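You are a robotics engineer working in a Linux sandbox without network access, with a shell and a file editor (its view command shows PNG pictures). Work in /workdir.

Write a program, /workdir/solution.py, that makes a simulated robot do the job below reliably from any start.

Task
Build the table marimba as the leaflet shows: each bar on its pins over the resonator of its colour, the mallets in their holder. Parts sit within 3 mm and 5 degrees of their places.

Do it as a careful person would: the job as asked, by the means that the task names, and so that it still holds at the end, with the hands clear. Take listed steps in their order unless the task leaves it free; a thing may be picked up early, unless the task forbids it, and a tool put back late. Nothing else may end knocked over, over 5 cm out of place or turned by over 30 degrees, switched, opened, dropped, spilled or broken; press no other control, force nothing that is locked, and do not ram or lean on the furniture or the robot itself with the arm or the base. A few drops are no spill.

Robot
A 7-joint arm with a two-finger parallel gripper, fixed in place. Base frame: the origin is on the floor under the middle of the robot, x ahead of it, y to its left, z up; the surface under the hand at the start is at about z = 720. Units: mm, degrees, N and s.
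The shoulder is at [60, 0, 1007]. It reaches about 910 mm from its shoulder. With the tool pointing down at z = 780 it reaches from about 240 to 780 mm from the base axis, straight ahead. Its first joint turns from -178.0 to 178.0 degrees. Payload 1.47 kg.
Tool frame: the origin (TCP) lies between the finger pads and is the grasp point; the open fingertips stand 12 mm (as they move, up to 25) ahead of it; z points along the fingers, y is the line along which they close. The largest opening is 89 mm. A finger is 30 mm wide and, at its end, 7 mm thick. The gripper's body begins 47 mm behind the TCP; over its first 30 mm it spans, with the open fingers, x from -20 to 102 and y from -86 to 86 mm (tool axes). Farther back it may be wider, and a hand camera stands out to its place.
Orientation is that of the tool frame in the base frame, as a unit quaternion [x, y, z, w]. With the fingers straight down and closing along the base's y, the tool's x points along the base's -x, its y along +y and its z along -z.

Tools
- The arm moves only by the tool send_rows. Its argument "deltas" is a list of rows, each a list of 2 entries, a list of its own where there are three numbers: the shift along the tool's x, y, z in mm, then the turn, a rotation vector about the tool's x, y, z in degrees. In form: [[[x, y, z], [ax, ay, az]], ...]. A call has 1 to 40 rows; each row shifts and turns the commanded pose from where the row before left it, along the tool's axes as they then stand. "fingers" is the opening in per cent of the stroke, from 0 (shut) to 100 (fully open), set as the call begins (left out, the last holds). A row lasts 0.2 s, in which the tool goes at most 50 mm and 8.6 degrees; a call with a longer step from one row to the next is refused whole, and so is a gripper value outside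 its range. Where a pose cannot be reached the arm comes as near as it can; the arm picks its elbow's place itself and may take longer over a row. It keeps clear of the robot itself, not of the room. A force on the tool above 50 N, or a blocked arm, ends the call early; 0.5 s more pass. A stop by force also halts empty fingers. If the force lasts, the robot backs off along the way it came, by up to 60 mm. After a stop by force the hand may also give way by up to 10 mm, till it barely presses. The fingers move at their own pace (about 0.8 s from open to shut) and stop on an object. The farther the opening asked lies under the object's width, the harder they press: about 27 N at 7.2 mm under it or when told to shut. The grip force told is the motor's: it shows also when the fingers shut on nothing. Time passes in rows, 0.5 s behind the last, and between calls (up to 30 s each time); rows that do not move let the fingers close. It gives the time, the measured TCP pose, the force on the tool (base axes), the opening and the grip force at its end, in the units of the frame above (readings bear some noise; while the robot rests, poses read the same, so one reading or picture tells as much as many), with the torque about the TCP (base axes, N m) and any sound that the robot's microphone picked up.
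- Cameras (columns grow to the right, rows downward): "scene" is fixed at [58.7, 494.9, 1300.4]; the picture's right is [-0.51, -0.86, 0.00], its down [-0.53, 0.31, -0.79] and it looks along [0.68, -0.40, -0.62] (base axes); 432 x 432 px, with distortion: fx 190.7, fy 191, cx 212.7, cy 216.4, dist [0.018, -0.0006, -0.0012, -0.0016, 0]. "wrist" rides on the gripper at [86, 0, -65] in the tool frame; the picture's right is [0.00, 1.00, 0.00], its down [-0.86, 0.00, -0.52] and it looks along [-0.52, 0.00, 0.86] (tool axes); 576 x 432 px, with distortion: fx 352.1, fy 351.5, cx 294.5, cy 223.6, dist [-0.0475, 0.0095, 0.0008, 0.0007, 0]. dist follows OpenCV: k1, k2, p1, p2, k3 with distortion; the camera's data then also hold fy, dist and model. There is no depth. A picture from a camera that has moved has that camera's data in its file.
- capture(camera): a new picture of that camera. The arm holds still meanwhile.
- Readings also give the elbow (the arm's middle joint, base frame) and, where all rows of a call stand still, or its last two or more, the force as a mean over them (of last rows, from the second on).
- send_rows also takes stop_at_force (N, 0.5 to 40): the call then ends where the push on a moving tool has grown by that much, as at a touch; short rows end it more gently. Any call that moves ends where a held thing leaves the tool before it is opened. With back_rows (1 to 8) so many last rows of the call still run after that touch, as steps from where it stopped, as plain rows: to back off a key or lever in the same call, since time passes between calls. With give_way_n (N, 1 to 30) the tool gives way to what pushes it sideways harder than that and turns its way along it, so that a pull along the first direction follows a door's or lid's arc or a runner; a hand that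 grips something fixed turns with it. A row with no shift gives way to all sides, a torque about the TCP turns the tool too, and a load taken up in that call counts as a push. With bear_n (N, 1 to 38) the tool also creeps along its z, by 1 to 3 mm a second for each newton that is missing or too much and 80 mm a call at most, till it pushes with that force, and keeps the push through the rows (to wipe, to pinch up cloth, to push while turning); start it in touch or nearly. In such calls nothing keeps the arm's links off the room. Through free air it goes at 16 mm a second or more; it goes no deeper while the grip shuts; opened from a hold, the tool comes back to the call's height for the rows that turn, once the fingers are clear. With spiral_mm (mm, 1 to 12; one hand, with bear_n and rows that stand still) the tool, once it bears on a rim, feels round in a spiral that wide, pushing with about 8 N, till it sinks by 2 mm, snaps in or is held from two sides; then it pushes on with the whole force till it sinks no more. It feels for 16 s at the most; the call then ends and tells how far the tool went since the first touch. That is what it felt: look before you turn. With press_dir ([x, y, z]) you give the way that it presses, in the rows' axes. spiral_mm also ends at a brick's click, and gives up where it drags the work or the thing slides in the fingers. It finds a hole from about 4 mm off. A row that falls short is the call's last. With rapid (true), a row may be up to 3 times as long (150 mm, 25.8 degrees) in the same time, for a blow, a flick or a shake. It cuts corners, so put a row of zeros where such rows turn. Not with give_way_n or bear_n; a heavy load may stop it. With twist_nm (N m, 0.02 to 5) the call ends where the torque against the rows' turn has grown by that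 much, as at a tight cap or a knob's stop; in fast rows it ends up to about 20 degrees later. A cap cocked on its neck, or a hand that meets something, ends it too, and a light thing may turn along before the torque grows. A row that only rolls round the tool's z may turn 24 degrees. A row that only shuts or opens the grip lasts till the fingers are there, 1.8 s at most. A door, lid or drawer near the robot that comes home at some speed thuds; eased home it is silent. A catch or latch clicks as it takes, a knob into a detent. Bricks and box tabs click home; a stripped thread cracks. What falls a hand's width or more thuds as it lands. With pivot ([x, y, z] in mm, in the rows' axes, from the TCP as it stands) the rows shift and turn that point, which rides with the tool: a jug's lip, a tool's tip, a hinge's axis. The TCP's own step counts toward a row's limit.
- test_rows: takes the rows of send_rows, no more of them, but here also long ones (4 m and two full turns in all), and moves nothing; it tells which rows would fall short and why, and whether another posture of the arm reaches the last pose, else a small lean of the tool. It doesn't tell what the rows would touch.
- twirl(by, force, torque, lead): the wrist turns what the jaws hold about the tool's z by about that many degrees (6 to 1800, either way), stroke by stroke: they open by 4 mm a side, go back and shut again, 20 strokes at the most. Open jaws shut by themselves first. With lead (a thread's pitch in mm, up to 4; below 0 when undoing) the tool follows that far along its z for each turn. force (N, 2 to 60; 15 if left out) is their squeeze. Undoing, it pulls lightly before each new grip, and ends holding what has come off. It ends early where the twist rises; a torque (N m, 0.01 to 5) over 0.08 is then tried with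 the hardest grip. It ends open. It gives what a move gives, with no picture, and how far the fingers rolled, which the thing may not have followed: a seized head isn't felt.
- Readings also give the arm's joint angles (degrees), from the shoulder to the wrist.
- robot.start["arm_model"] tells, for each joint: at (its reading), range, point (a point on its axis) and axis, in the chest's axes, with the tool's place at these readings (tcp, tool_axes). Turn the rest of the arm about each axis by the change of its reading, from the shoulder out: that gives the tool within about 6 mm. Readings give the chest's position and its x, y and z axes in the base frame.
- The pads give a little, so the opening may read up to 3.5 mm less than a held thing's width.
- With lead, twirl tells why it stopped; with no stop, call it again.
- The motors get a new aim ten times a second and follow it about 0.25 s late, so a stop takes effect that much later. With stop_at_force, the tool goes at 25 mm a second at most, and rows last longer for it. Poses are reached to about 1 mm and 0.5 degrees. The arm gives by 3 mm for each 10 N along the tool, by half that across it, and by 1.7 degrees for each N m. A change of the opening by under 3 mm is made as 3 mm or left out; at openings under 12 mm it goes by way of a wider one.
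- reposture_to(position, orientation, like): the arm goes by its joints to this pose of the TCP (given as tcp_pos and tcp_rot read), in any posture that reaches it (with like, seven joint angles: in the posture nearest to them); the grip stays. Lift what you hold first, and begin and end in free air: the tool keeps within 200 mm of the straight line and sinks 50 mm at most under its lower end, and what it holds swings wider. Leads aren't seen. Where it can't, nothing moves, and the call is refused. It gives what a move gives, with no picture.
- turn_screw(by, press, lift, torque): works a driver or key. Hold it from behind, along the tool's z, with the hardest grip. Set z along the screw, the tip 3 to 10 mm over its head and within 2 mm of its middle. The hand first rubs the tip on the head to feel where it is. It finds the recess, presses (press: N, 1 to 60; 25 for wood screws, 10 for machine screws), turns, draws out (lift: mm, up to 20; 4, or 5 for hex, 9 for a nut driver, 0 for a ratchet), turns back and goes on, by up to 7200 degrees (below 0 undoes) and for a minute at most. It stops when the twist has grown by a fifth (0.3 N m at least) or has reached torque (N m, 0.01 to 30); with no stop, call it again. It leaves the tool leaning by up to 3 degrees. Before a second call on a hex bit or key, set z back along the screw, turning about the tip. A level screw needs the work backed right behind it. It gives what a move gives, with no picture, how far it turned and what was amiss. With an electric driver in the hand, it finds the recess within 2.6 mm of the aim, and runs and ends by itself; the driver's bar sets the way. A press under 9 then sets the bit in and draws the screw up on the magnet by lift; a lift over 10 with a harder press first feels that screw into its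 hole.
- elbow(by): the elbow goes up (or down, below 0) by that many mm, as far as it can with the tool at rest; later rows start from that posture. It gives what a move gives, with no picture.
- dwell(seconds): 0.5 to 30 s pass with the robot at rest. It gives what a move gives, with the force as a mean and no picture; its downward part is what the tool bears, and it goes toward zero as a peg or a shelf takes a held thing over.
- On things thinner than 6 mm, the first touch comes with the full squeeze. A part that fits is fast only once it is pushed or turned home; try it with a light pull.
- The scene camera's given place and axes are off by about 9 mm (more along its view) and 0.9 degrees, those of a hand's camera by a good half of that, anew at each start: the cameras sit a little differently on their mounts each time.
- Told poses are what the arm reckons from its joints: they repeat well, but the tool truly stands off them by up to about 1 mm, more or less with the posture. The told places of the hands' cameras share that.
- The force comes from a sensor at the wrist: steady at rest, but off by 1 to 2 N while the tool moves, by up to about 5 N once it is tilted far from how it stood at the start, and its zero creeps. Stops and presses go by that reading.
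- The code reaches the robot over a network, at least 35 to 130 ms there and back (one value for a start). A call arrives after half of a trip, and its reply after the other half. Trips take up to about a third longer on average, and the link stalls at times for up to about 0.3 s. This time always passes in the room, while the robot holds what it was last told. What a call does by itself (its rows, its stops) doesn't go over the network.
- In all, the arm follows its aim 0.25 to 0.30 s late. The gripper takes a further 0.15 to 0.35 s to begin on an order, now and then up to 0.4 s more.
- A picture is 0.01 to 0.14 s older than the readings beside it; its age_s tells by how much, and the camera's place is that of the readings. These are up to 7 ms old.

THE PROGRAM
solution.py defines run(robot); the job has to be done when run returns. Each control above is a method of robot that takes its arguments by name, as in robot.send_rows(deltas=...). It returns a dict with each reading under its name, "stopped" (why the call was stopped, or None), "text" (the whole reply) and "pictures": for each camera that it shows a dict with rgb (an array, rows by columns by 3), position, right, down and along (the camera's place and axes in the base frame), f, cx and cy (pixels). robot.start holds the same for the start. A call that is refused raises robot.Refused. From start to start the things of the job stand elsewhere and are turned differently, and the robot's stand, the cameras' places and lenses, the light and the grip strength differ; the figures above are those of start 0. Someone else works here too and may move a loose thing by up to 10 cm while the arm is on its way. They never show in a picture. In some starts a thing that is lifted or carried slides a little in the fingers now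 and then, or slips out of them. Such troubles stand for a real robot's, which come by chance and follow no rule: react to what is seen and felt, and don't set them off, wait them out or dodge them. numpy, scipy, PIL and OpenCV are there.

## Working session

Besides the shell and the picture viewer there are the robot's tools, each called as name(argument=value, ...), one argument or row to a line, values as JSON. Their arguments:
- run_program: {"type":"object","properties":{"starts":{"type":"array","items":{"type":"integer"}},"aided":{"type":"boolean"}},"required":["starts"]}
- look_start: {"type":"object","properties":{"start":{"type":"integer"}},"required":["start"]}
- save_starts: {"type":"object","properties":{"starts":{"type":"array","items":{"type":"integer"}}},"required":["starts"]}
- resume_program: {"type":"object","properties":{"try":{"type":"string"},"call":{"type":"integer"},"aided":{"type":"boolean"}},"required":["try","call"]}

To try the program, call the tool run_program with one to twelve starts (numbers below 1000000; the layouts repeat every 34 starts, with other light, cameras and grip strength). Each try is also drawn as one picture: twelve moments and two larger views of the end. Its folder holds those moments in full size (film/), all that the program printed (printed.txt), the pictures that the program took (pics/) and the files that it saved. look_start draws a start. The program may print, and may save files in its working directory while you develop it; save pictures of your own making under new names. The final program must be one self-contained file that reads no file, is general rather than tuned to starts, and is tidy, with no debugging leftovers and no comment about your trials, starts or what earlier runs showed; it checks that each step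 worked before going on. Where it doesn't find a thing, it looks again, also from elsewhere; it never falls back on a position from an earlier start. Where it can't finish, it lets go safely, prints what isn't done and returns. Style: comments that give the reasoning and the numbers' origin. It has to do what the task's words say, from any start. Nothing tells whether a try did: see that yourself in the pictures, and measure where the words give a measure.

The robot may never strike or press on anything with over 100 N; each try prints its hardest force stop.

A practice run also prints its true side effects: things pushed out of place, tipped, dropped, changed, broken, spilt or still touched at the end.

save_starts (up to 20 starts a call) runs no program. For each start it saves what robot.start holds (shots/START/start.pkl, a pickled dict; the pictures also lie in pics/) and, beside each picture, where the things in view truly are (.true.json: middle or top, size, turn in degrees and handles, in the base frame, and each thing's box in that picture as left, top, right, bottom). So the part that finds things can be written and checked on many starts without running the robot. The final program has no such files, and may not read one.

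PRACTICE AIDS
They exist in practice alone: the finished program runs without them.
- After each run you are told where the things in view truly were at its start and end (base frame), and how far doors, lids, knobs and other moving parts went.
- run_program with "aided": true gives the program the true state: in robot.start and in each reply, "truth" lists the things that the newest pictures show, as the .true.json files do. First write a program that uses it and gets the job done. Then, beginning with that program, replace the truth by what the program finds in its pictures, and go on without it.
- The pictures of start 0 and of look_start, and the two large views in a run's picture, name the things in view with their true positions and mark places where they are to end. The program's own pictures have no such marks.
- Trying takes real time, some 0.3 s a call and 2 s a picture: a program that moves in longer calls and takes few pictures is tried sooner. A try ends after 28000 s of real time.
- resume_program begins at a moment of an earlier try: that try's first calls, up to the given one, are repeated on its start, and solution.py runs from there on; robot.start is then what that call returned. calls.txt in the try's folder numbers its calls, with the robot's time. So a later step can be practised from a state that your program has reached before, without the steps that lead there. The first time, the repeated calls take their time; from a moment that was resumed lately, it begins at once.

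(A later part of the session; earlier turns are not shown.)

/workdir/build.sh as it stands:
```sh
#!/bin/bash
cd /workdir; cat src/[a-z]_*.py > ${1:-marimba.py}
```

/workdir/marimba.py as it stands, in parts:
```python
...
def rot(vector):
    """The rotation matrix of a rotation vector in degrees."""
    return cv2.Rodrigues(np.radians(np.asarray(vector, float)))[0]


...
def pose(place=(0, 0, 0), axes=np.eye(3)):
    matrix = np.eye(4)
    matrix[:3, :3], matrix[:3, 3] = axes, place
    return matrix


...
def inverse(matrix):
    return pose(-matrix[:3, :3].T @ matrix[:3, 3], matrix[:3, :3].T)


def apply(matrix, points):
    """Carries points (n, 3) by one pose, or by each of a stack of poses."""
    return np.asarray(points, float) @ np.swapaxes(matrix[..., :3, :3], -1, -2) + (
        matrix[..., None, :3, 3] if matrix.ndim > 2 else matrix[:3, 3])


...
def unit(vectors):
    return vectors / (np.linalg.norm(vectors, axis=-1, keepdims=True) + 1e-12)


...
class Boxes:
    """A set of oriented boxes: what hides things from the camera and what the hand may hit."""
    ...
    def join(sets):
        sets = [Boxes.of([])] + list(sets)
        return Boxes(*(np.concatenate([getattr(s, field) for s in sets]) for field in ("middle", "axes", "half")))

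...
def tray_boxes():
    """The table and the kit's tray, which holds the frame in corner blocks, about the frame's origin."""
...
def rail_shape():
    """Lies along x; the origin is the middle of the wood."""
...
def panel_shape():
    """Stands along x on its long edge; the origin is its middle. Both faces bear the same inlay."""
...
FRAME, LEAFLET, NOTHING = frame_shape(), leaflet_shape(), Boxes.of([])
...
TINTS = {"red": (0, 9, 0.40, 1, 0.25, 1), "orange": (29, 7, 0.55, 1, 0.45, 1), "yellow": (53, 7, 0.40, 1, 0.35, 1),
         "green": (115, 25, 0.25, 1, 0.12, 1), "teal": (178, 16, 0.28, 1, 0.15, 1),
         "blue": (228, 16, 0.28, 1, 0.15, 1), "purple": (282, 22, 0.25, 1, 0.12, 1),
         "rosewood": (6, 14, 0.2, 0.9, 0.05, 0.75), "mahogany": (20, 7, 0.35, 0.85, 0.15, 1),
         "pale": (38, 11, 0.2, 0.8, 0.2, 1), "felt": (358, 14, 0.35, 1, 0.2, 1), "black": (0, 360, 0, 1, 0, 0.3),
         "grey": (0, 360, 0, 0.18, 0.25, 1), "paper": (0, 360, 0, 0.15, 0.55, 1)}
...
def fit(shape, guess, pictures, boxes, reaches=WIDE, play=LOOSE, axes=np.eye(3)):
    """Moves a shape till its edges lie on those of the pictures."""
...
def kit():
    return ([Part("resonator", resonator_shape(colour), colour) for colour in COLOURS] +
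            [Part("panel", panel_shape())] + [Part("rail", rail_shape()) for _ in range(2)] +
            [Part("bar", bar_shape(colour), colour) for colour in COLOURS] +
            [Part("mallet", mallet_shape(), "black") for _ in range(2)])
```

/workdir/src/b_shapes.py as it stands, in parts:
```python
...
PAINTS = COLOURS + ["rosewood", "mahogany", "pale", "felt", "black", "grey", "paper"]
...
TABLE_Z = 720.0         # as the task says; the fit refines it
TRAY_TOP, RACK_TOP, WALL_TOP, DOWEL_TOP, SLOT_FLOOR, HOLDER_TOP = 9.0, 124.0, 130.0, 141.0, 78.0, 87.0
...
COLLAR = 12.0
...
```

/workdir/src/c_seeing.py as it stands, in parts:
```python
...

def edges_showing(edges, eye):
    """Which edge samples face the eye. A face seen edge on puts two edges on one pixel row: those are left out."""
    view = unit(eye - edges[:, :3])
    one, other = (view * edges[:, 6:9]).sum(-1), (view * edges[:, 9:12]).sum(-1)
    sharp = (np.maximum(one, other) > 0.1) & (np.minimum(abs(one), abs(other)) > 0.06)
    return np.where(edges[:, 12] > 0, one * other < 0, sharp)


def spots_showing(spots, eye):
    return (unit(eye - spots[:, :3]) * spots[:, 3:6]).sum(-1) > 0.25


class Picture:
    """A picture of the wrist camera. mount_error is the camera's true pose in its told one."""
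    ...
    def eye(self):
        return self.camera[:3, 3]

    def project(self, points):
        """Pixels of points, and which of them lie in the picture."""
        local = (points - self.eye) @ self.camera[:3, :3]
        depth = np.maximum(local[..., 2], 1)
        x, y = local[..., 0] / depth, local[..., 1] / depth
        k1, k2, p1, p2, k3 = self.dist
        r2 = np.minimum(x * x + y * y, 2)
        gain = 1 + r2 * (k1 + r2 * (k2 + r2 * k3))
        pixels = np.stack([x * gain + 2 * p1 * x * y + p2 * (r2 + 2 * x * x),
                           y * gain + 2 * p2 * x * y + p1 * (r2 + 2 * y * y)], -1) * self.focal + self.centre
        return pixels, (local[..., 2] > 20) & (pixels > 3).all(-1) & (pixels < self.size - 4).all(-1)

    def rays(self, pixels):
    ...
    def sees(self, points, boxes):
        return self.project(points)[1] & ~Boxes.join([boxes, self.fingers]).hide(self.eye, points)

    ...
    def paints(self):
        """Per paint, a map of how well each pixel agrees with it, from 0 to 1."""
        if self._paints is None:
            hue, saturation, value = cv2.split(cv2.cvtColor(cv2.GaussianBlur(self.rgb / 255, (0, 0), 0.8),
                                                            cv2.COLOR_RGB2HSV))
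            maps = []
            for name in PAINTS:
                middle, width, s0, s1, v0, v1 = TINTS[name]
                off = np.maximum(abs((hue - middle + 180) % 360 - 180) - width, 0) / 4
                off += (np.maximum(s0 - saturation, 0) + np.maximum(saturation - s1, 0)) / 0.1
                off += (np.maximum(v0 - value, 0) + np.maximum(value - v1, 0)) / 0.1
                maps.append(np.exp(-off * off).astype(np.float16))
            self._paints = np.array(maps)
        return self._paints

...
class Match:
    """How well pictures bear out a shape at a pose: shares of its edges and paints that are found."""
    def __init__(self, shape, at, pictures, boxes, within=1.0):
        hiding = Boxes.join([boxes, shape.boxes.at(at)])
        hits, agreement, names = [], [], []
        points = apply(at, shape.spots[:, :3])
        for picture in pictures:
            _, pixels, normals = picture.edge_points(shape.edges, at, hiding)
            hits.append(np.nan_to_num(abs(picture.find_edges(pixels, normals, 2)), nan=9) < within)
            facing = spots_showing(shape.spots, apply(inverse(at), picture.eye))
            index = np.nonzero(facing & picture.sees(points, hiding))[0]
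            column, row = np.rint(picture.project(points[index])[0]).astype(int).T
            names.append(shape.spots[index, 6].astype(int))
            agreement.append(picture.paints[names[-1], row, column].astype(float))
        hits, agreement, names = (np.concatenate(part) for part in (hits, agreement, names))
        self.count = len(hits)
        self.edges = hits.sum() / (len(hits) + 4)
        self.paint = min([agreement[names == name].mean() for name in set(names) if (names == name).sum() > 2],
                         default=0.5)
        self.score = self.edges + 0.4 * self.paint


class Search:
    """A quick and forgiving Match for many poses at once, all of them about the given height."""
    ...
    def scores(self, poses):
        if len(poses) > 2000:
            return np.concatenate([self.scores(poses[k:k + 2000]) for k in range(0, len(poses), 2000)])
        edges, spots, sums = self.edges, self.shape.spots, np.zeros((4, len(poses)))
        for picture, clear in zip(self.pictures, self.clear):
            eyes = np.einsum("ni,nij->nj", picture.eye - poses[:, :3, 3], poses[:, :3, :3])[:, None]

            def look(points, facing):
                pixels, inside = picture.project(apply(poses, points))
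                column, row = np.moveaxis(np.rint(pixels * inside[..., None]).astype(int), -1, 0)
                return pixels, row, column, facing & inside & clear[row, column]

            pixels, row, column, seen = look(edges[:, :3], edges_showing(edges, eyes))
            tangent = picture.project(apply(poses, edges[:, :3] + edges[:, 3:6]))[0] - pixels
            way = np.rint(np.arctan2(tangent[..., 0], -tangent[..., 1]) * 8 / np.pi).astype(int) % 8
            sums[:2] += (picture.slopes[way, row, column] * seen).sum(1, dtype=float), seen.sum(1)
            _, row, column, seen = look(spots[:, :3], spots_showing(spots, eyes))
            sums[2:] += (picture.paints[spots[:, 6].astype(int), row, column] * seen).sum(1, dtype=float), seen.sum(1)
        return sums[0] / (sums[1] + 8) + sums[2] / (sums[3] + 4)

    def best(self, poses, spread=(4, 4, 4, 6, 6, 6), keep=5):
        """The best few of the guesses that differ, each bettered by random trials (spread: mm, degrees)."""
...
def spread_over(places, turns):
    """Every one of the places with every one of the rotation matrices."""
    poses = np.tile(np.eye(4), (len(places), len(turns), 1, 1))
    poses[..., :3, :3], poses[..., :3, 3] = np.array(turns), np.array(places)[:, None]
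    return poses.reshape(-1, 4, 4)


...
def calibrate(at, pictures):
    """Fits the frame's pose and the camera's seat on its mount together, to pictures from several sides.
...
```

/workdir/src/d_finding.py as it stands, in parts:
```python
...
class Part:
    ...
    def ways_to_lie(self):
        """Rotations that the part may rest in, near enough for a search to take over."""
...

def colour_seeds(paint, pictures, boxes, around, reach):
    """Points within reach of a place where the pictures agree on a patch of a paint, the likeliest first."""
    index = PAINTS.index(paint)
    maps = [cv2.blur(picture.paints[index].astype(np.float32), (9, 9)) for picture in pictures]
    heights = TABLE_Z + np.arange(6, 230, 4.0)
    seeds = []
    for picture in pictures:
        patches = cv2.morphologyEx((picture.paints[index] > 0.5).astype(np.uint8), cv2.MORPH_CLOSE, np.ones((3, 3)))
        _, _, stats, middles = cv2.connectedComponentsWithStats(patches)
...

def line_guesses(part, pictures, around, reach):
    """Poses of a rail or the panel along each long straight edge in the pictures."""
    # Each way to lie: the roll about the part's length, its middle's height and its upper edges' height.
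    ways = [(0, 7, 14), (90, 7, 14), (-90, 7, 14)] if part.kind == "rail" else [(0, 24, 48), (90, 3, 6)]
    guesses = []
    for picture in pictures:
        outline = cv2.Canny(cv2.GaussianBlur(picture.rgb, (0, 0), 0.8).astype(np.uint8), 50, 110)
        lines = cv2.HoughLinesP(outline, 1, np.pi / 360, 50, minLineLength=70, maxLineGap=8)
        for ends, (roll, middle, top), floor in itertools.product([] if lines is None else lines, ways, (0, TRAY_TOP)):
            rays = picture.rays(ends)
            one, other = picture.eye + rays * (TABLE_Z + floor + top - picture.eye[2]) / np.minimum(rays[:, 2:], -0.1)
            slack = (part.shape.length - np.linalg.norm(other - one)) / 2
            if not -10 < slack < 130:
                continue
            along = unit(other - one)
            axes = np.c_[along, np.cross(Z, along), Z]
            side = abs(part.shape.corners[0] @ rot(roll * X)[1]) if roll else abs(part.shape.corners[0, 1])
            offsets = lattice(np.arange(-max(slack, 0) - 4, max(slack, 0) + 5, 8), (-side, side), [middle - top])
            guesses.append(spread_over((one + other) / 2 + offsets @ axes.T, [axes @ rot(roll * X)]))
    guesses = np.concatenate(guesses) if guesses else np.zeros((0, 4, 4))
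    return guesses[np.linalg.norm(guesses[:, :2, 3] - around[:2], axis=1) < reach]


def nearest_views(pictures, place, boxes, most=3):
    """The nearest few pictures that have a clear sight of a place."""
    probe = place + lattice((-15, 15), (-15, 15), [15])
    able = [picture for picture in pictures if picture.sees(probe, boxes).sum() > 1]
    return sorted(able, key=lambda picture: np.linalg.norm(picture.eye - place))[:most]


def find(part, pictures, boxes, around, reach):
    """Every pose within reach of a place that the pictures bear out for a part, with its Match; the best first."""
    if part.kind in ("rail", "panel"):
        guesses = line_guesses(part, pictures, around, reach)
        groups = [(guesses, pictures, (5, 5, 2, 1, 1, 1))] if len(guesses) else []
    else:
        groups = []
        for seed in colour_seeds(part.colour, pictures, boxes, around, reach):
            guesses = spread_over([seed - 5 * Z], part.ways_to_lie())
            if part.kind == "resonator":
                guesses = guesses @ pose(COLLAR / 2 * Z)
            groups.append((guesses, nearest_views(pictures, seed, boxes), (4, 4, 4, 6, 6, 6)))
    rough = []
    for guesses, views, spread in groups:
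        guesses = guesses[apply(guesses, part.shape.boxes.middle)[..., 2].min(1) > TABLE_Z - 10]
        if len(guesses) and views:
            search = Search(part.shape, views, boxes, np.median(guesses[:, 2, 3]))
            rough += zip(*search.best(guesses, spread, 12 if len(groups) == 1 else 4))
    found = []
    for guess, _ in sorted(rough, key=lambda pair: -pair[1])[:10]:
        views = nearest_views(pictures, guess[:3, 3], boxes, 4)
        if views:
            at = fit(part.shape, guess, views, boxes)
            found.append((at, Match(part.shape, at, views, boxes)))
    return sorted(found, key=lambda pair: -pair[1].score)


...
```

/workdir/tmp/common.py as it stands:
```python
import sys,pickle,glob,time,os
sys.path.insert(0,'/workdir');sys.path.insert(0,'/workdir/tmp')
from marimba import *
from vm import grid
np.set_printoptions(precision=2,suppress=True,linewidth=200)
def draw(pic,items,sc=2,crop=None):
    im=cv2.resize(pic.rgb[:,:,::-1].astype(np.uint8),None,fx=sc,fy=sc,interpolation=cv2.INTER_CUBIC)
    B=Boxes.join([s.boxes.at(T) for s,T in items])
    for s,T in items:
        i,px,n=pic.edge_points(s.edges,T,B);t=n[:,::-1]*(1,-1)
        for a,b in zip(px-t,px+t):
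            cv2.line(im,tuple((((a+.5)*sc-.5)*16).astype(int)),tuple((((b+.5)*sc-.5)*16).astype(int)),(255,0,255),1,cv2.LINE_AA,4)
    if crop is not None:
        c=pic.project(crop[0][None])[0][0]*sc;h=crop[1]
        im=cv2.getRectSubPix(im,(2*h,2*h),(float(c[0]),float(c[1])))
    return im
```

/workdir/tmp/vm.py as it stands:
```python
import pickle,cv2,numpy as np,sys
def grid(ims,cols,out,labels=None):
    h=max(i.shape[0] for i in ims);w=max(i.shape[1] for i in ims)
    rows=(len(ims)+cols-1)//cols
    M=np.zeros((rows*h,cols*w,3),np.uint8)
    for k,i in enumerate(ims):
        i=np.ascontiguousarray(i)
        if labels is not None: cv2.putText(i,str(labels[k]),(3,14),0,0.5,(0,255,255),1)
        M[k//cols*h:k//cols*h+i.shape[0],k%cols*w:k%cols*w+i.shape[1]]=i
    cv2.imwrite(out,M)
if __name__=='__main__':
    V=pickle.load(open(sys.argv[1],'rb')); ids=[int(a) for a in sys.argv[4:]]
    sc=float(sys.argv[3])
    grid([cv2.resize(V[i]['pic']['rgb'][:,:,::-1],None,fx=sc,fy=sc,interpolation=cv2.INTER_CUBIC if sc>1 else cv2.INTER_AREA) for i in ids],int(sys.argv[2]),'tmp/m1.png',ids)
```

View /workdir/tmp/o.png

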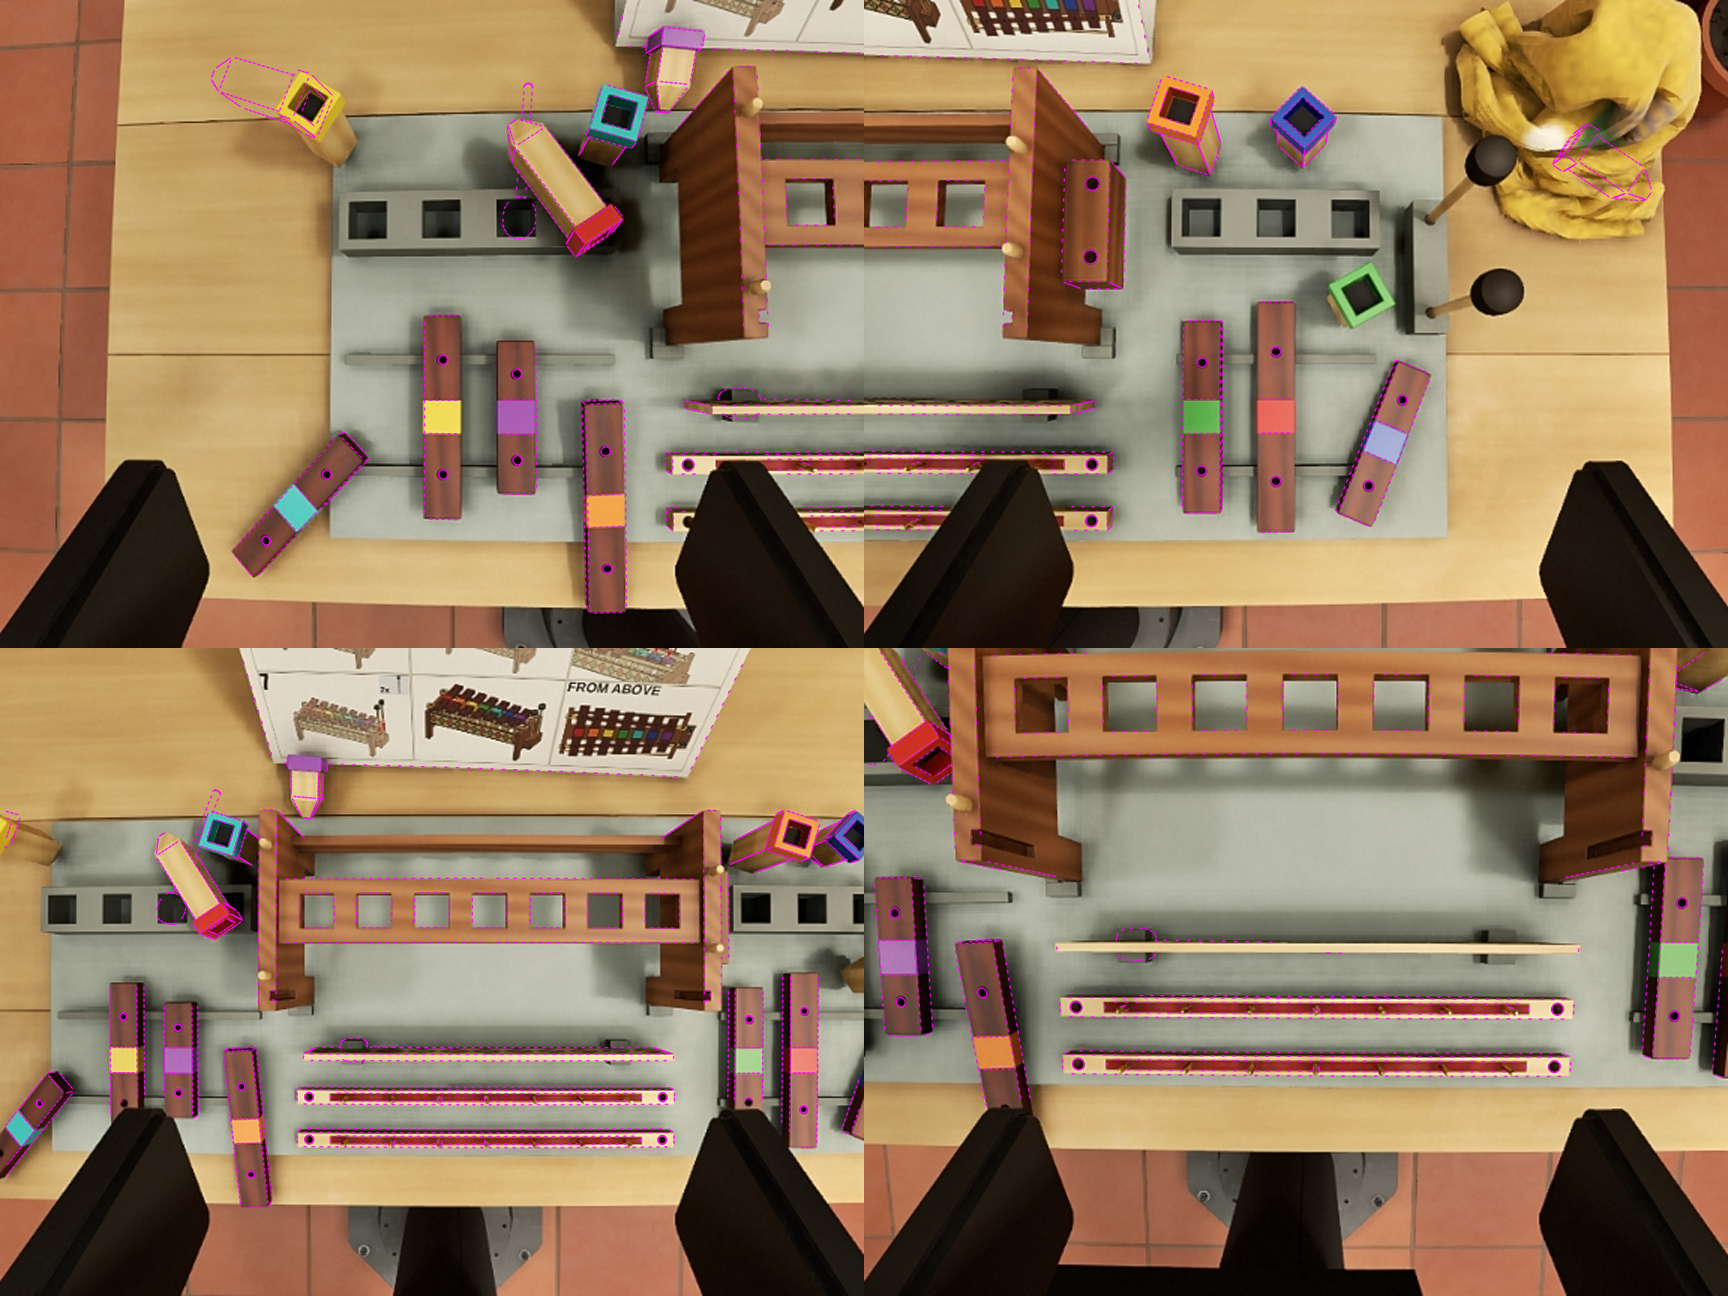

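```bash
cd /workdir; python - <<'E'
s=open('src/d_finding.py').read()
i=s.index('def colour_seeds'); j=s.index('def line_guesses')
new='''def patch_rays(picture, paint):
    """The rays to the patches of a paint, and each patch's width and area per mm of its distance."""
    mask = cv2.morphologyEx((picture.paints[PAINTS.index(paint)] > 0.5).astype(np.uint8), cv2.MORPH_CLOSE, np.ones((3, 3)))
    _, _, stats, _ = cv2.connectedComponentsWithStats(mask)
    stats = stats[1:][stats[1:, 4] > 25]
    rays = picture.rays(stats[:, :2] + (stats[:, 2:4] - 1) / 2) if len(stats) else np.zeros((0, 3))
    return rays, stats[:, 2:4].max(1) / picture.focal[0], stats[:, 4] / picture.focal[0] ** 2


def colour_seeds(paint, pictures, boxes, around, reach):
    """Where rays to patches of a paint meet, within reach of a place, each with one of its rays; likeliest first."""
    patches = [patch_rays(picture, paint) for picture in pictures]
    heights = TABLE_Z + np.arange(6, 230, 3.0)
    seeds = []
    for picture, found in zip(pictures, patches):
        for ray, width, area in zip(*found):
            depth = (heights - picture.eye[2]) / min(ray[2], -0.1)
            points = picture.eye + depth[:, None] * ray
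            # A band, a collar or a head shows as a patch 12 to 75 mm across.
            points = points[(area * depth ** 2 > 70) & (width * depth > 12) & (width * depth < 75) & (depth > 60) &
                            (np.linalg.norm(points[:, :2] - around[:2], axis=1) < reach)]
            if not len(points):
                continue
            votes = np.zeros((2, len(points)))
            for other, (rays, _, _) in zip(pictures, patches):
                miss = np.linalg.norm(np.cross((points - other.eye)[:, None], rays), axis=2).min(1, initial=99)
                vote = np.exp(-(miss / 9) ** 2)
                votes += vote, np.maximum(other.sees(points, boxes), vote)
            merit = votes[0] / (votes[1] + 1)
            seeds.append((merit.max(), points[merit.argmax()], ray))
    chosen = []
    for _, point, ray in sorted(seeds, key=lambda seed: -seed[0]):
        if all(np.linalg.norm(point - other) > 14 for other, _ in chosen):
            chosen.append((point, ray))
    return chosen[:16 if paint == "black" else 6]


def colour_guesses(part, seed, ray):
    """The part with its painted spot at the seed, or farther along the ray so that it rests on table or tray."""
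    guesses = spread_over([seed - 3 * Z], part.ways_to_lie())
    if part.kind == "resonator":
        guesses = guesses @ pose(COLLAR / 2 * Z)
    above = part.shape.lowest(guesses) - TABLE_Z - TRAY_TOP / 2
    resting = guesses.copy()
    resting[:, :3, 3] += above[:, None] * ray / -min(ray[2], -0.1)
    return np.concatenate([guesses[above > -12], resting])


'''
s=s[:i]+new+s[j:]
s=s.replace('''        groups = []
        for seed in colour_seeds(part.colour, pictures, boxes, around, reach):
            guesses = spread_over([seed - 5 * Z], part.ways_to_lie())
            if part.kind == "resonator":
                guesses = guesses @ pose(COLLAR / 2 * Z)
            groups.append((guesses, nearest_views(pictures, seed, boxes), (4, 4, 4, 6, 6, 6)))
''','''        groups = [(colour_guesses(part, seed, ray), nearest_views(pictures, seed, boxes), (4, 4, 4, 6, 6, 6))
                  for seed, ray in colour_seeds(part.colour, pictures, boxes, around, reach)]
''')
s=s.replace('''        guesses = guesses[apply(guesses, part.shape.boxes.middle)[..., 2].min(1) > TABLE_Z - 10]
        if len(guesses) and views:''','''        if views:''')
open('src/d_finding.py','w').write(s)
s=open('src/b_shapes.py').read()
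s=s.replace('''        return self


def oblong''','''        return self

    def lowest(self, poses):
        """The height of the lowest point at a pose, or at each of many."""
        reach = (abs(poses[..., None, 2:3, :3] @ self.boxes.axes)[..., 0, :] * self.boxes.half).sum(-1)
        return (apply(poses, self.boxes.middle)[..., 2] - reach).min(-1)


def oblong''')
open('src/b_shapes.py','w').write(s)
s=open('src/c_seeing.py').read()
s=s.replace('''        local = (points - self.eye) @ self.camera[:3, :3]
        depth = np.maximum(local[..., 2], 1)
        x, y = local[..., 0] / depth, local[..., 1] / depth
        k1, k2, p1, p2, k3 = self.dist
        r2 = np.minimum(x * x + y * y, 2)
        gain = 1 + r2 * (k1 + r2 * (k2 + r2 * k3))
        pixels = np.stack([x * gain + 2 * p1 * x * y + p2 * (r2 + 2 * x * x),
                           y * gain + 2 * p2 * x * y + p1 * (r2 + 2 * y * y)], -1) * self.focal + self.centre
        return pixels, (local[..., 2] > 20) & (pixels > 3).all(-1) & (pixels < self.size - 4).all(-1)
''','''        x, y, depth = (self.camera[:3, :3].T @ (points - self.eye).reshape(-1, 3).T).astype(np.float32)
        x, y = x / np.maximum(depth, 1), y / np.maximum(depth, 1)
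        k1, k2, p1, p2, k3, fx, fy, cx, cy = np.r_[self.dist, self.focal, self.centre].tolist()
        r2 = np.minimum(x * x + y * y, 2)
        gain = 1 + r2 * (k1 + r2 * (k2 + r2 * k3)) + 2 * p1 * y + 2 * p2 * x
        column, row = (x * gain + p2 * r2) * fx + cx, (y * gain + p1 * r2) * fy + cy
        inside = (depth > 20) & (column > 3) & (row > 3) & (column < self.size[0] - 4) & (row < self.size[1] - 4)
        return np.c_[column, row].reshape(*points.shape[:-1], 2), inside.reshape(points.shape[:-1])
''')
s=s.replace('''    view = unit(eye - edges[:, :3])
    one, other = (view * edges[:, 6:9]).sum(-1), (view * edges[:, 9:12]).sum(-1)
''','''    one, other = facing(edges[:, :3], edges[:, 6:9], eye), facing(edges[:, :3], edges[:, 9:12], eye)
''')
s=s.replace('''    return (unit(eye - spots[:, :3]) * spots[:, 3:6]).sum(-1) > 0.25''','''    return facing(spots[:, :3], spots[:, 3:6], eye) > 0.25''')
s=s.replace('''def edges_showing''','''def facing(points, normals, eye):
    """The cosine between each normal and the way to the eye, or to each of several eyes."""
    distance = np.sqrt((eye ** 2).sum(-1, keepdims=True) - 2 * eye @ points.T + (points ** 2).sum(1))
    return (eye @ normals.T - (points * normals).sum(1)) / distance


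def edges_showing''',1)
s=s.replace('''poses[:, :3, :3])[:, None]

            def look(points, facing):''','''poses[:, :3, :3])

            def look(points, showing):''').replace("facing & inside & clear","showing & inside & clear")
s=s.replace('''            facing = spots_showing(shape.spots, apply(inverse(at), picture.eye))
            index = np.nonzero(facing & picture''','''            showing = spots_showing(shape.spots, apply(inverse(at), picture.eye))
            index = np.nonzero(showing & picture''')
open('src/c_seeing.py','w').write(s)
E
./build.sh; export OMP_NUM_THREADS=1 OPENBLAS_NUM_THREADS=1; python tmp/t5.py 29 17
```

```text
29 leaflet [160.31  -0.75   4.72] [ 0.41 29.37 -2.01] 0.93 0.92 158 1.3
red resonator     [294.53 293.06  23.39] 0.33 0.85 274 | next ['0.56 0.13', '0.50 0.26'] 1.3
orange resonator  [ 277.43 -294.79   51.57] 0.60 0.13 319 | next ['0.49 0.27', '0.42 0.35'] 1.5
yellow resonator  [ 1.33  0.46 -0.87] 0.92 1.00 216 | next ['0.59 0.58', '0.52 0.70'] 0.7
green resonator   [-0.42 -0.09  0.92] 0.91 1.00 97 | next ['0.55 0.36', '0.55 0.27'] 0.8
teal resonator    [ 0.22  0.05 -0.11] 0.94 0.92 237 | next ['0.78 0.00', '0.63 0.00'] 0.7
blue resonator    [-0.2   0.22  0.43] 0.86 0.72 319 | next ['0.64 0.00', '0.58 0.00'] 0.9
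purple resonator  [ 1.18 -0.15  0.84] 0.84 0.69 252 | next ['0.39 0.00', '0.36 0.07'] 0.5
panel             [0.02 0.2  2.13] 0.98 1.00 308 | next ['0.84 1.00', '0.81 1.00'] 8.5
rail              [-0.49  0.25  3.79] 0.99 0.99 814 | next ['0.98 0.99', '0.87 0.76'] 9.6
red bar           [  80.17 -285.52    8.24] 0.81 1.00 233 | next ['0.81 1.00', '0.81 1.00'] 1.3
orange bar        [-0.49  0.52 -0.59] 0.98 0.97 477 | next ['0.76 0.24', '0.73 0.00'] 1.6
yellow bar        [0.17 0.92 0.03] 0.96 0.93 359 | next ['0.50 0.00', '0.40 0.00'] 0.9
green bar         [-0.77  0.06  0.41] 0.98 1.00 446 | next ['0.61 0.15', '0.60 0.15'] 0.9
teal bar          [ 0.28  0.48 -0.41] 0.97 0.99 318 | next ['0.63 0.00', '0.39 0.06'] 0.7
blue bar          [-1.09  0.5   0.35] 0.96 0.90 296 | next ['0.51 0.10', '0.49 0.08'] 0.8
purple bar        [-0.04  0.83 -0.26] 0.95 0.99 349 | next ['0.47 0.04', '0.42 0.02'] 0.5
mallet            [ -51.92 -872.45   78.06] 0.49 0.72 83 | next ['0.47 0.60', '0.37 0.70'] 2.3
17 leaflet [165.07  31.76   4.47] [ 0.85 29.12 -3.33] 0.97 0.94 150 1.1
red resonator     [239.54 286.92  11.4 ] 0.47 0.17 370 | next ['0.51 0.07', '0.47 0.11'] 1.4
orange resonator  [-125.22 -343.44    7.75] 0.62 0.35 431 | next ['0.61 0.34', '0.59 0.29'] 1.7
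yellow resonator  [ 2.04  1.17 -1.39] 0.95 1.00 123 | next ['0.41 1.00', '0.47 0.60'] 0.7
green resonator   [ 0.87 -0.47 -0.67] 0.97 0.92 214 | next ['0.51 0.42', '0.64 0.04'] 0.5
teal resonator    [ 2.62  0.81 -0.04] 0.84 0.88 268 | next ['0.56 0.07', '0.54 0.08'] 0.7
blue resonator    [ 1.21  0.49 -0.14] 0.95 0.90 238 | next ['0.56 0.08', '0.43 0.40'] 0.7
purple resonator  [-2.86 -3.12  0.2 ] 0.84 1.00 122 | next ['0.65 0.07', '0.62 0.06'] 0.6
panel             [ 1.55  0.55 15.21] 0.87 1.00 275 | next ['0.71 1.00', '0.66 1.00'] 8.9
rail              [68.12 11.44  3.05] 0.97 1.00 636 | next ['0.97 0.85', '0.97 0.85'] 11.5
red bar           [  36.42 -373.93    1.05] 0.80 1.00 257 | next ['0.71 1.00', '0.64 0.98'] 1.7
orange bar        [ 0.67  0.44 -0.26] 0.99 0.62 376 | next ['0.64 0.49', '0.69 0.17'] 1.5
yellow bar        [ 0.69  0.56 -0.  ] 0.97 0.91 391 | next ['0.41 0.25', '0.40 0.25'] 0.8
green bar         [ 0.81  0.36 -0.37] 0.98 1.00 436 | next ['0.49 0.01', '0.42 0.17'] 0.7
teal bar          [ 0.34  0.17 -0.48] 0.96 1.00 182 | next ['0.68 0.04', '0.61 0.12'] 0.9
blue bar          [0.94 0.19 0.34] 0.98 1.00 311 | next ['0.58 0.05', '0.54 0.12'] 0.7
purple bar        [1.03 0.57 0.16] 0.99 0.99 342 | next ['0.67 0.06', '0.62 0.12'] 0.7
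mallet            [ -70.23 -103.05   -2.38] 0.38 0.70 186 | next ['0.33 0.74', '0.33 0.67'] 3.0
```

```bash
cd /workdir; cat >> tmp/common.py <<'E'
def load(s):
    f=f'runs/007_start{s}/views.pkl'
    D=pickle.load(open(f,'rb'));P=[Picture(v['pic'],88.7,np.eye(4)) for v in D['views']]
    c=f.replace('views','cams')
    if not os.path.exists(c):
        T,E=calibrate(pickle.load(open(f.replace('views','cal'),'rb'))[0],P)
        pickle.dump((T,E,[p.camera for p in P]),open(c,'wb'))
    T,E,C=pickle.load(open(c,'rb'))
    for p,k in zip(P,C):p.camera=k
    tr={}
    for v in D['views']:
        for t in (v['truth']['things'] if isinstance(v['truth'],dict) else v['truth']): tr.setdefault(t['name'],{})[tuple(t['centre'])]=t
    return D,P,T,E,tr
STARTS=[3,5,8,11,15,17,20,23,27,29,30,32]
E
cat > tmp/t6.py <<'E'
from common import *
stats={}
for s in STARTS:
    D,P,T,E,tr=load(s)
    B=Boxes.join([FRAME.boxes.at(T),tray_boxes().at(T)])
    gt={}
    for part in kit():
        if part.kind not in('bar','resonator'):continue
        n=[n for n in tr if part.kind in n and part.colour in n][0]; c=np.array(list(tr[n])[0],float)
        G=spread_over([c],part.ways_to_lie())@pose(-part.shape.corners.mean(0))
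        V=nearest_views(P,c,B,4)
        R=[fit(part.shape,g,V,B) for g in Search(part.shape,V,B,c[2]).best(G,(1,1,1,6,6,6),4)[0]]
        at=max(R,key=lambda a:Match(part.shape,a,V,B).edges); m=Match(part.shape,at,V,B)
        if m.edges<.8: print(s,part.name,round(m.edges,2))
        gt[part.name]=(part.shape,at)
    gt['frame']=(FRAME,T)
    for k,x in enumerate((-168,-210)):
        sh=rail_shape();a=fit(sh,T@pose((x,-5,16),rot(90*Z)),P,B)
        if Match(sh,a,P,B).edges>.85: gt['rail%d'%k]=(sh,a); print(s,'rail',apply(inverse(T),a[:3,3]),end=' ')
    sh=panel_shape();a=fit(sh,T@pose((-124,-5,33),rot(90*Z)),P,B);gt['panel']=(sh,a);print('panel',apply(inverse(T),a[:3,3]))
    pickle.dump({k:v[1] for k,v in gt.items()},open(f'runs/007_start{s}/gt.pkl','wb'))
    B=Boxes.join([B]+[sh.boxes.at(a) for sh,a in gt.values()])
    for p in P:
        hsv=cv2.cvtColor(cv2.GaussianBlur(p.rgb/255,(0,0),.8),cv2.COLOR_RGB2HSV)
        for name,(sh,a) in gt.items():
            pts=apply(a,sh.spots[:,:3]); i=np.nonzero((facing(sh.spots[:,:3],sh.spots[:,3:6],apply(inverse(a),p.eye))>.45)&p.sees(pts,B))[0]
            c,r=np.rint(p.project(pts[i])[0]).astype(int).T
            for k,h in zip(sh.spots[i,6].astype(int),hsv[r,c]): stats.setdefault(PAINTS[k],[]).append(h)
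for k,v in stats.items():
    v=np.array(v);h0=TINTS[k][0];v[:,0]=(v[:,0]-h0+180)%360-180+h0
    print(k,len(v),*np.percentile(v,[1,5,25,50,75,95,99],axis=0).T)
pickle.dump(stats,open('tmp/stats.pkl','wb'))
E
export OMP_NUM_THREADS=1 OPENBLAS_NUM_THREADS=1; python tmp/t6.py
```

```text
3 red resonator 0.8
3 rail [-168.08   -4.97   16.65] 3 rail [-209.99   -4.9    16.87] panel [-123.92   -5.05   33.47]
5 red resonator 0.77
5 rail [-210.03   -5.01   16.36] panel [-123.87   -5.08   33.14]
8 rail [-168.03   -4.96   16.28] 8 rail [-210.08   -4.95   16.36] panel [-123.95   -5.05   33.11]
11 yellow resonator 0.74
11 rail [-168.03   -4.95   16.43] 11 rail [-209.97   -5.     16.78] panel [-124.     -5.02   33.1 ]
15 rail [-167.94   -4.98   16.66] 15 rail [-210.04   -4.96   16.74] panel [-123.94   -5.02   33.22]
17 rail [-167.91   -4.97   16.79] panel [-123.96   -5.05   33.58]
20 rail [-167.8    -5.     16.97] 20 rail [-209.73   -4.99   17.45] panel [-123.91   -5.02   33.69]
23 red resonator 0.73
23 purple resonator 0.79
23 rail [-167.88   -4.94   16.33] 23 rail [-209.9    -5.01   16.64] panel [-123.89   -5.12   33.27]
27 rail [-167.97   -4.97   16.21] 27 rail [-209.95   -5.02   16.27] panel [-123.88   -5.08   33.06]
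29 rail [-168.12   -5.03   16.34] 29 rail [-210.05   -5.04   16.59] panel [-124.13   -5.     32.4 ]
30 rail [-167.95   -5.02   16.95] 30 rail [-210.05   -5.02   17.07] panel [-123.94   -5.05   33.83]
32 red resonator 0.66
32 rail [-167.86   -4.93   17.54] 32 rail [-210.01   -4.99   17.88] panel [-124.11   -5.08   33.85]
red 590 [-0.12  1.27  2.94  3.74  4.55  6.67  9.78] [0.31 0.41 0.58 0.7  0.8  0.92 0.95] [0.22 0.28 0.72 0.83 0.9  1.   1.  ]
pale 2223 [28.62 31.2  35.28 39.97 42.29 58.57 60.07] [0.06 0.14 0.24 0.32 0.53 0.66 0.76] [0.26 0.37 0.62 0.87 0.94 1.   1.  ]
orange 819 [19.46 20.82 29.38 32.14 34.22 41.41 48.89] [0.28 0.39 0.55 0.67 0.76 0.91 0.95] [0.47 0.58 0.86 0.92 0.98 1.   1.  ]
green 715 [ 97.91 103.29 108.96 112.48 116.63 121.34 126.11] [0.21 0.26 0.37 0.48 0.56 0.7  0.77] [0.24 0.29 0.67 0.74 0.82 0.96 1.  ]
teal 663 [162.41 168.75 174.17 177.06 179.46 181.02 181.77] [0.32 0.38 0.5  0.58 0.64 0.75 0.81] [0.29 0.46 0.74 0.8  0.85 0.98 1.  ]
blue 687 [222.11 223.22 225.03 226.62 227.99 232.69 301.8 ] [0.23 0.37 0.53 0.61 0.66 0.81 0.85] [0.15 0.25 0.65 0.74 0.83 0.97 1.  ]
purple 695 [278.72 280.55 283.99 288.45 292.57 303.2  309.8 ] [0.2  0.28 0.42 0.5  0.56 0.69 0.73] [0.15 0.24 0.64 0.72 0.79 0.94 1.  ]
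rosewood 3064 [ 5.42  7.36 10.03 11.54 13.51 16.1  17.73] [0.27 0.32 0.4  0.47 0.55 0.83 0.9 ] [0.07 0.1  0.43 0.53 0.61 0.72 0.78]
yellow 465 [42.79 46.06 51.58 53.06 55.04 59.97 60.06] [0.25 0.4  0.49 0.59 0.67 0.81 0.89] [0.34 0.52 0.89 0.94 1.   1.   1.  ]
mahogany 1799 [21.48 22.41 24.31 25.67 27.15 29.06 30.18] [0.36 0.42 0.48 0.52 0.56 0.61 0.64] [0.55 0.61 0.68 0.74 0.8  0.91 0.97]
grey 352 [ 32.44  46.98  66.01  80.44 142.47 171.7  178.28] [0.02 0.03 0.04 0.05 0.08 0.14 0.17] [0.46 0.52 0.64 0.72 0.79 0.92 0.99]
felt 1290 [359.24 359.88 361.77 363.03 364.76 366.98 368.7 ] [0.49 0.55 0.62 0.67 0.71 0.77 0.8 ] [0.43 0.49 0.55 0.6  0.66 0.78 0.85]
```

```bash
cd /workdir; python - <<'E'
s=open('src/c_seeing.py').read()
i=s.index('TINTS = '); j=s.index('def facing')
s=s[:i]+'''TINTS = {"red": (1, 6, 0.4, 1, 0.28, 1), "orange": (32, 5, 0.45, 1, 0.6, 1), "yellow": (54, 6, 0.4, 1, 0.45, 1),
         "green": (115, 20, 0.25, 1, 0.2, 1), "teal": (176, 14, 0.3, 1, 0.25, 1), "blue": (227, 12, 0.25, 1, 0.18, 1),
         "purple": (288, 18, 0.22, 1, 0.18, 1), "rosewood": (11, 7, 0.25, 0.9, 0.07, 0.78),
         "mahogany": (25, 5, 0.35, 0.7, 0.4, 1), "pale": (44, 14, 0.12, 0.75, 0.3, 1),
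         "felt": (2, 7, 0.45, 0.9, 0.35, 0.85), "black": (0, 360, 0, 1, 0, 0.3), "grey": (0, 360, 0, 0.18, 0.3, 1),
         "paper": (0, 360, 0, 0.15, 0.55, 1)}


'''+s[j:]
s=s.replace("- width, 0) / 4","- width, 0) / 3")
open('src/c_seeing.py','w').write(s)
s=open('src/d_finding.py').read()
i=s.index('def patch_rays'); j=s.index('def colour_seeds')
s=s[:i]+'''def patch_rays(picture, paint):
    """The rays to the patches of a paint, each patch's width and area per mm of its distance, and its purity.

    Paint is purer than wood of the same hue, and black purer than shade: cutting at several levels of purity
    parts a patch from such neighbours in any light.
    """
    soft = cv2.GaussianBlur(picture.rgb, (0, 0), 0.8) / 255
    purity = 0.9 - 3 * soft.max(2) if paint == "black" else np.ptp(soft, axis=2)
    rows = [np.zeros((0, 6))]
    for level in (0, 0.3, 0.42, 0.54, 0.66):
        mask = (picture.paints[PAINTS.index(paint)] > 0.5) & (purity > level)
        _, labels, stats, _ = cv2.connectedComponentsWithStats(mask.astype(np.uint8))
        mean = np.bincount(labels.ravel(), purity.ravel()) / np.maximum(stats[:, 4], 1)
        rows.append(np.c_[stats, mean][1:][stats[1:, 4] > 25])
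    rows = np.vstack(rows)
    rows = rows[rows[:, 4] > 0.25 * rows[:, 2:4].max(1) ** 2]       # not a streak
    rays = picture.rays(rows[:, :2] + (rows[:, 2:4] - 1) / 2) if len(rows) else np.zeros((0, 3))
    return rays, rows[:, 2:4].max(1) / picture.focal[0], rows[:, 4] / picture.focal[0] ** 2, rows[:, 5]


'''+s[j:]
s=s.replace("for ray, width, area in zip(*found):","for ray, width, area, purity in zip(*found):")
s=s.replace("for other, (rays, _, _) in","for other, (rays, *_) in")
s=s.replace("seeds.append((merit.max(), points","seeds.append((merit.max() + (0 if paint == \"black\" else purity), points")
s=s.replace('else 6]','else 8]')
open('src/d_finding.py','w').write(s)
E
./build.sh; cat > tmp/t7.py <<'E'
from common import *
for s in STARTS:
    D,P,T,E,tr=load(s); gt=pickle.load(open(f'runs/007_start{s}/gt.pkl','rb'))
    B=Boxes.join([FRAME.boxes.at(T),tray_boxes().at(T)])
    t=time.time();o=[];worst=[]
    for part in kit():
        if part.kind not in('bar','resonator'):continue
        F=find(part,P,B,T[:3,3],700)
        g=gt[part.name]
        d=lambda a:np.linalg.norm(apply(a,part.shape.corners).mean(0)-apply(g,part.shape.corners).mean(0))
        wrong=[m.score for a,m in F if d(a)>10]
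        if not F or d(F[0][0])>2 or F[0][1].score<1.1 or max(wrong,default=0)>.95: o.append(f'{part.name} '+(f'err {d(F[0][0]):.0f} e {F[0][1].edges:.2f} p {F[0][1].paint:.2f} wrong {max(wrong,default=0):.2f}' if F else 'none'))
    print(s,round(time.time()-t),o,flush=True)
E
export OMP_NUM_THREADS=1 OPENBLAS_NUM_THREADS=1; python tmp/t7.py
```

```text
3 26 ['green resonator err 7 e 0.84 p 1.00 wrong 0.76', 'teal bar err 0 e 0.96 p 1.00 wrong 1.18']
5 24 ['red resonator err 0 e 0.77 p 0.76 wrong 0.73']
8 21 ['red bar err 0 e 0.99 p 1.00 wrong 1.11']
11 21 ['yellow resonator err 7 e 0.85 p 1.00 wrong 0.79', 'blue resonator err 2 e 0.93 p 0.67 wrong 0.64']
15 21 []
17 22 ['purple resonator err 5 e 0.84 p 1.00 wrong 0.59', 'red bar err 0 e 0.99 p 1.00 wrong 1.10']
20 23 []
23 21 ['red resonator err 0 e 0.74 p 0.54 wrong 0.49', 'blue resonator err 6 e 0.80 p 0.67 wrong 0.63', 'purple resonator err 3 e 0.75 p 1.00 wrong 0.83']
27 19 ['red bar err 0 e 0.98 p 0.99 wrong 1.23']
29 19 ['yellow resonator err 2 e 0.92 p 1.00 wrong 0.99', 'red bar err 0 e 0.96 p 0.95 wrong 1.25']
30 24 ['orange resonator err 225 e 0.47 p 0.43 wrong 0.64', 'purple resonator err 1 e 0.88 p 0.33 wrong 0.70', 'orange bar err 91 e 0.61 p 0.00 wrong 0.61']
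32 21 ['red resonator err 0 e 0.66 p 0.72 wrong 0.49', 'orange resonator err 602 e 0.31 p 0.68 wrong 0.58', 'purple resonator err 5 e 0.75 p 0.73 wrong 0.56', 'teal bar err 3 e 0.96 p 1.00 wrong 0.75']
```

```bash
cd /workdir; cat > tmp/t8.py <<'E'
from common import *
K={p.name:p for p in kit()}
ims=[]
for a in sys.argv[1:]:
    s,n=a.split(':');n=n.replace('_',' ')
    D,P,T,E,tr=load(s); gt=pickle.load(open(f'runs/007_start{s}/gt.pkl','rb'))
    B=Boxes.join([FRAME.boxes.at(T),tray_boxes().at(T)])
    V=nearest_views(P,gt[n][:3,3],B,3)
    for p in V:
        ims.append(draw(p,[(K[n].shape,gt[n])],2,(apply(gt[n],K[n].shape.corners).mean(0),140)))
        pts=apply(gt[n],K[n].shape.spots[:1,:3]);c,r=np.rint(p.project(pts)[0][0]).astype(int)
        print(a,cv2.cvtColor(p.rgb/255,cv2.COLOR_RGB2HSV)[r,c])
    while len(ims)%3: ims.append(np.zeros((280,280,3),np.uint8))
grid(ims,6,'tmp/o.png')
E
python tmp/t8.py 30:orange_resonator 30:orange_bar 32:orange_resonator 32:red_resonator 3:green_resonator 23:blue_resonator 23:red_resonator 30:purple_resonator
```

```text
30:orange_resonator [45.26  0.45  1.  ]
30:orange_resonator [51.92  0.2   1.  ]
30:orange_bar [31.58  0.53  0.14]
30:orange_bar [42.14  0.33  1.  ]
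30:orange_bar [39.53  0.51  1.  ]
32:orange_resonator [33.13  0.56  0.95]
32:red_resonator [2.95 0.77 0.62]
32:red_resonator [3.5  0.79 0.51]
32:red_resonator [2.83 0.73 0.68]
3:green_resonator [119.4    0.48   0.82]
3:green_resonator [117.58   0.48   0.82]
3:green_resonator [119.18   0.34   0.84]
23:blue_resonator [226.36   0.65   0.67]
23:blue_resonator [227.22   0.63   0.67]
23:blue_resonator [230.     0.57   0.62]
23:red_resonator [32.55  0.61  0.6 ]
23:red_resonator [5.1  0.82 0.73]
23:red_resonator [5.16 0.87 0.58]
30:purple_resonator [285.58   0.55   0.91]
30:purple_resonator [287.48   0.56   0.81]
30:purple_resonator [286.67   0.51   0.9 ]
```

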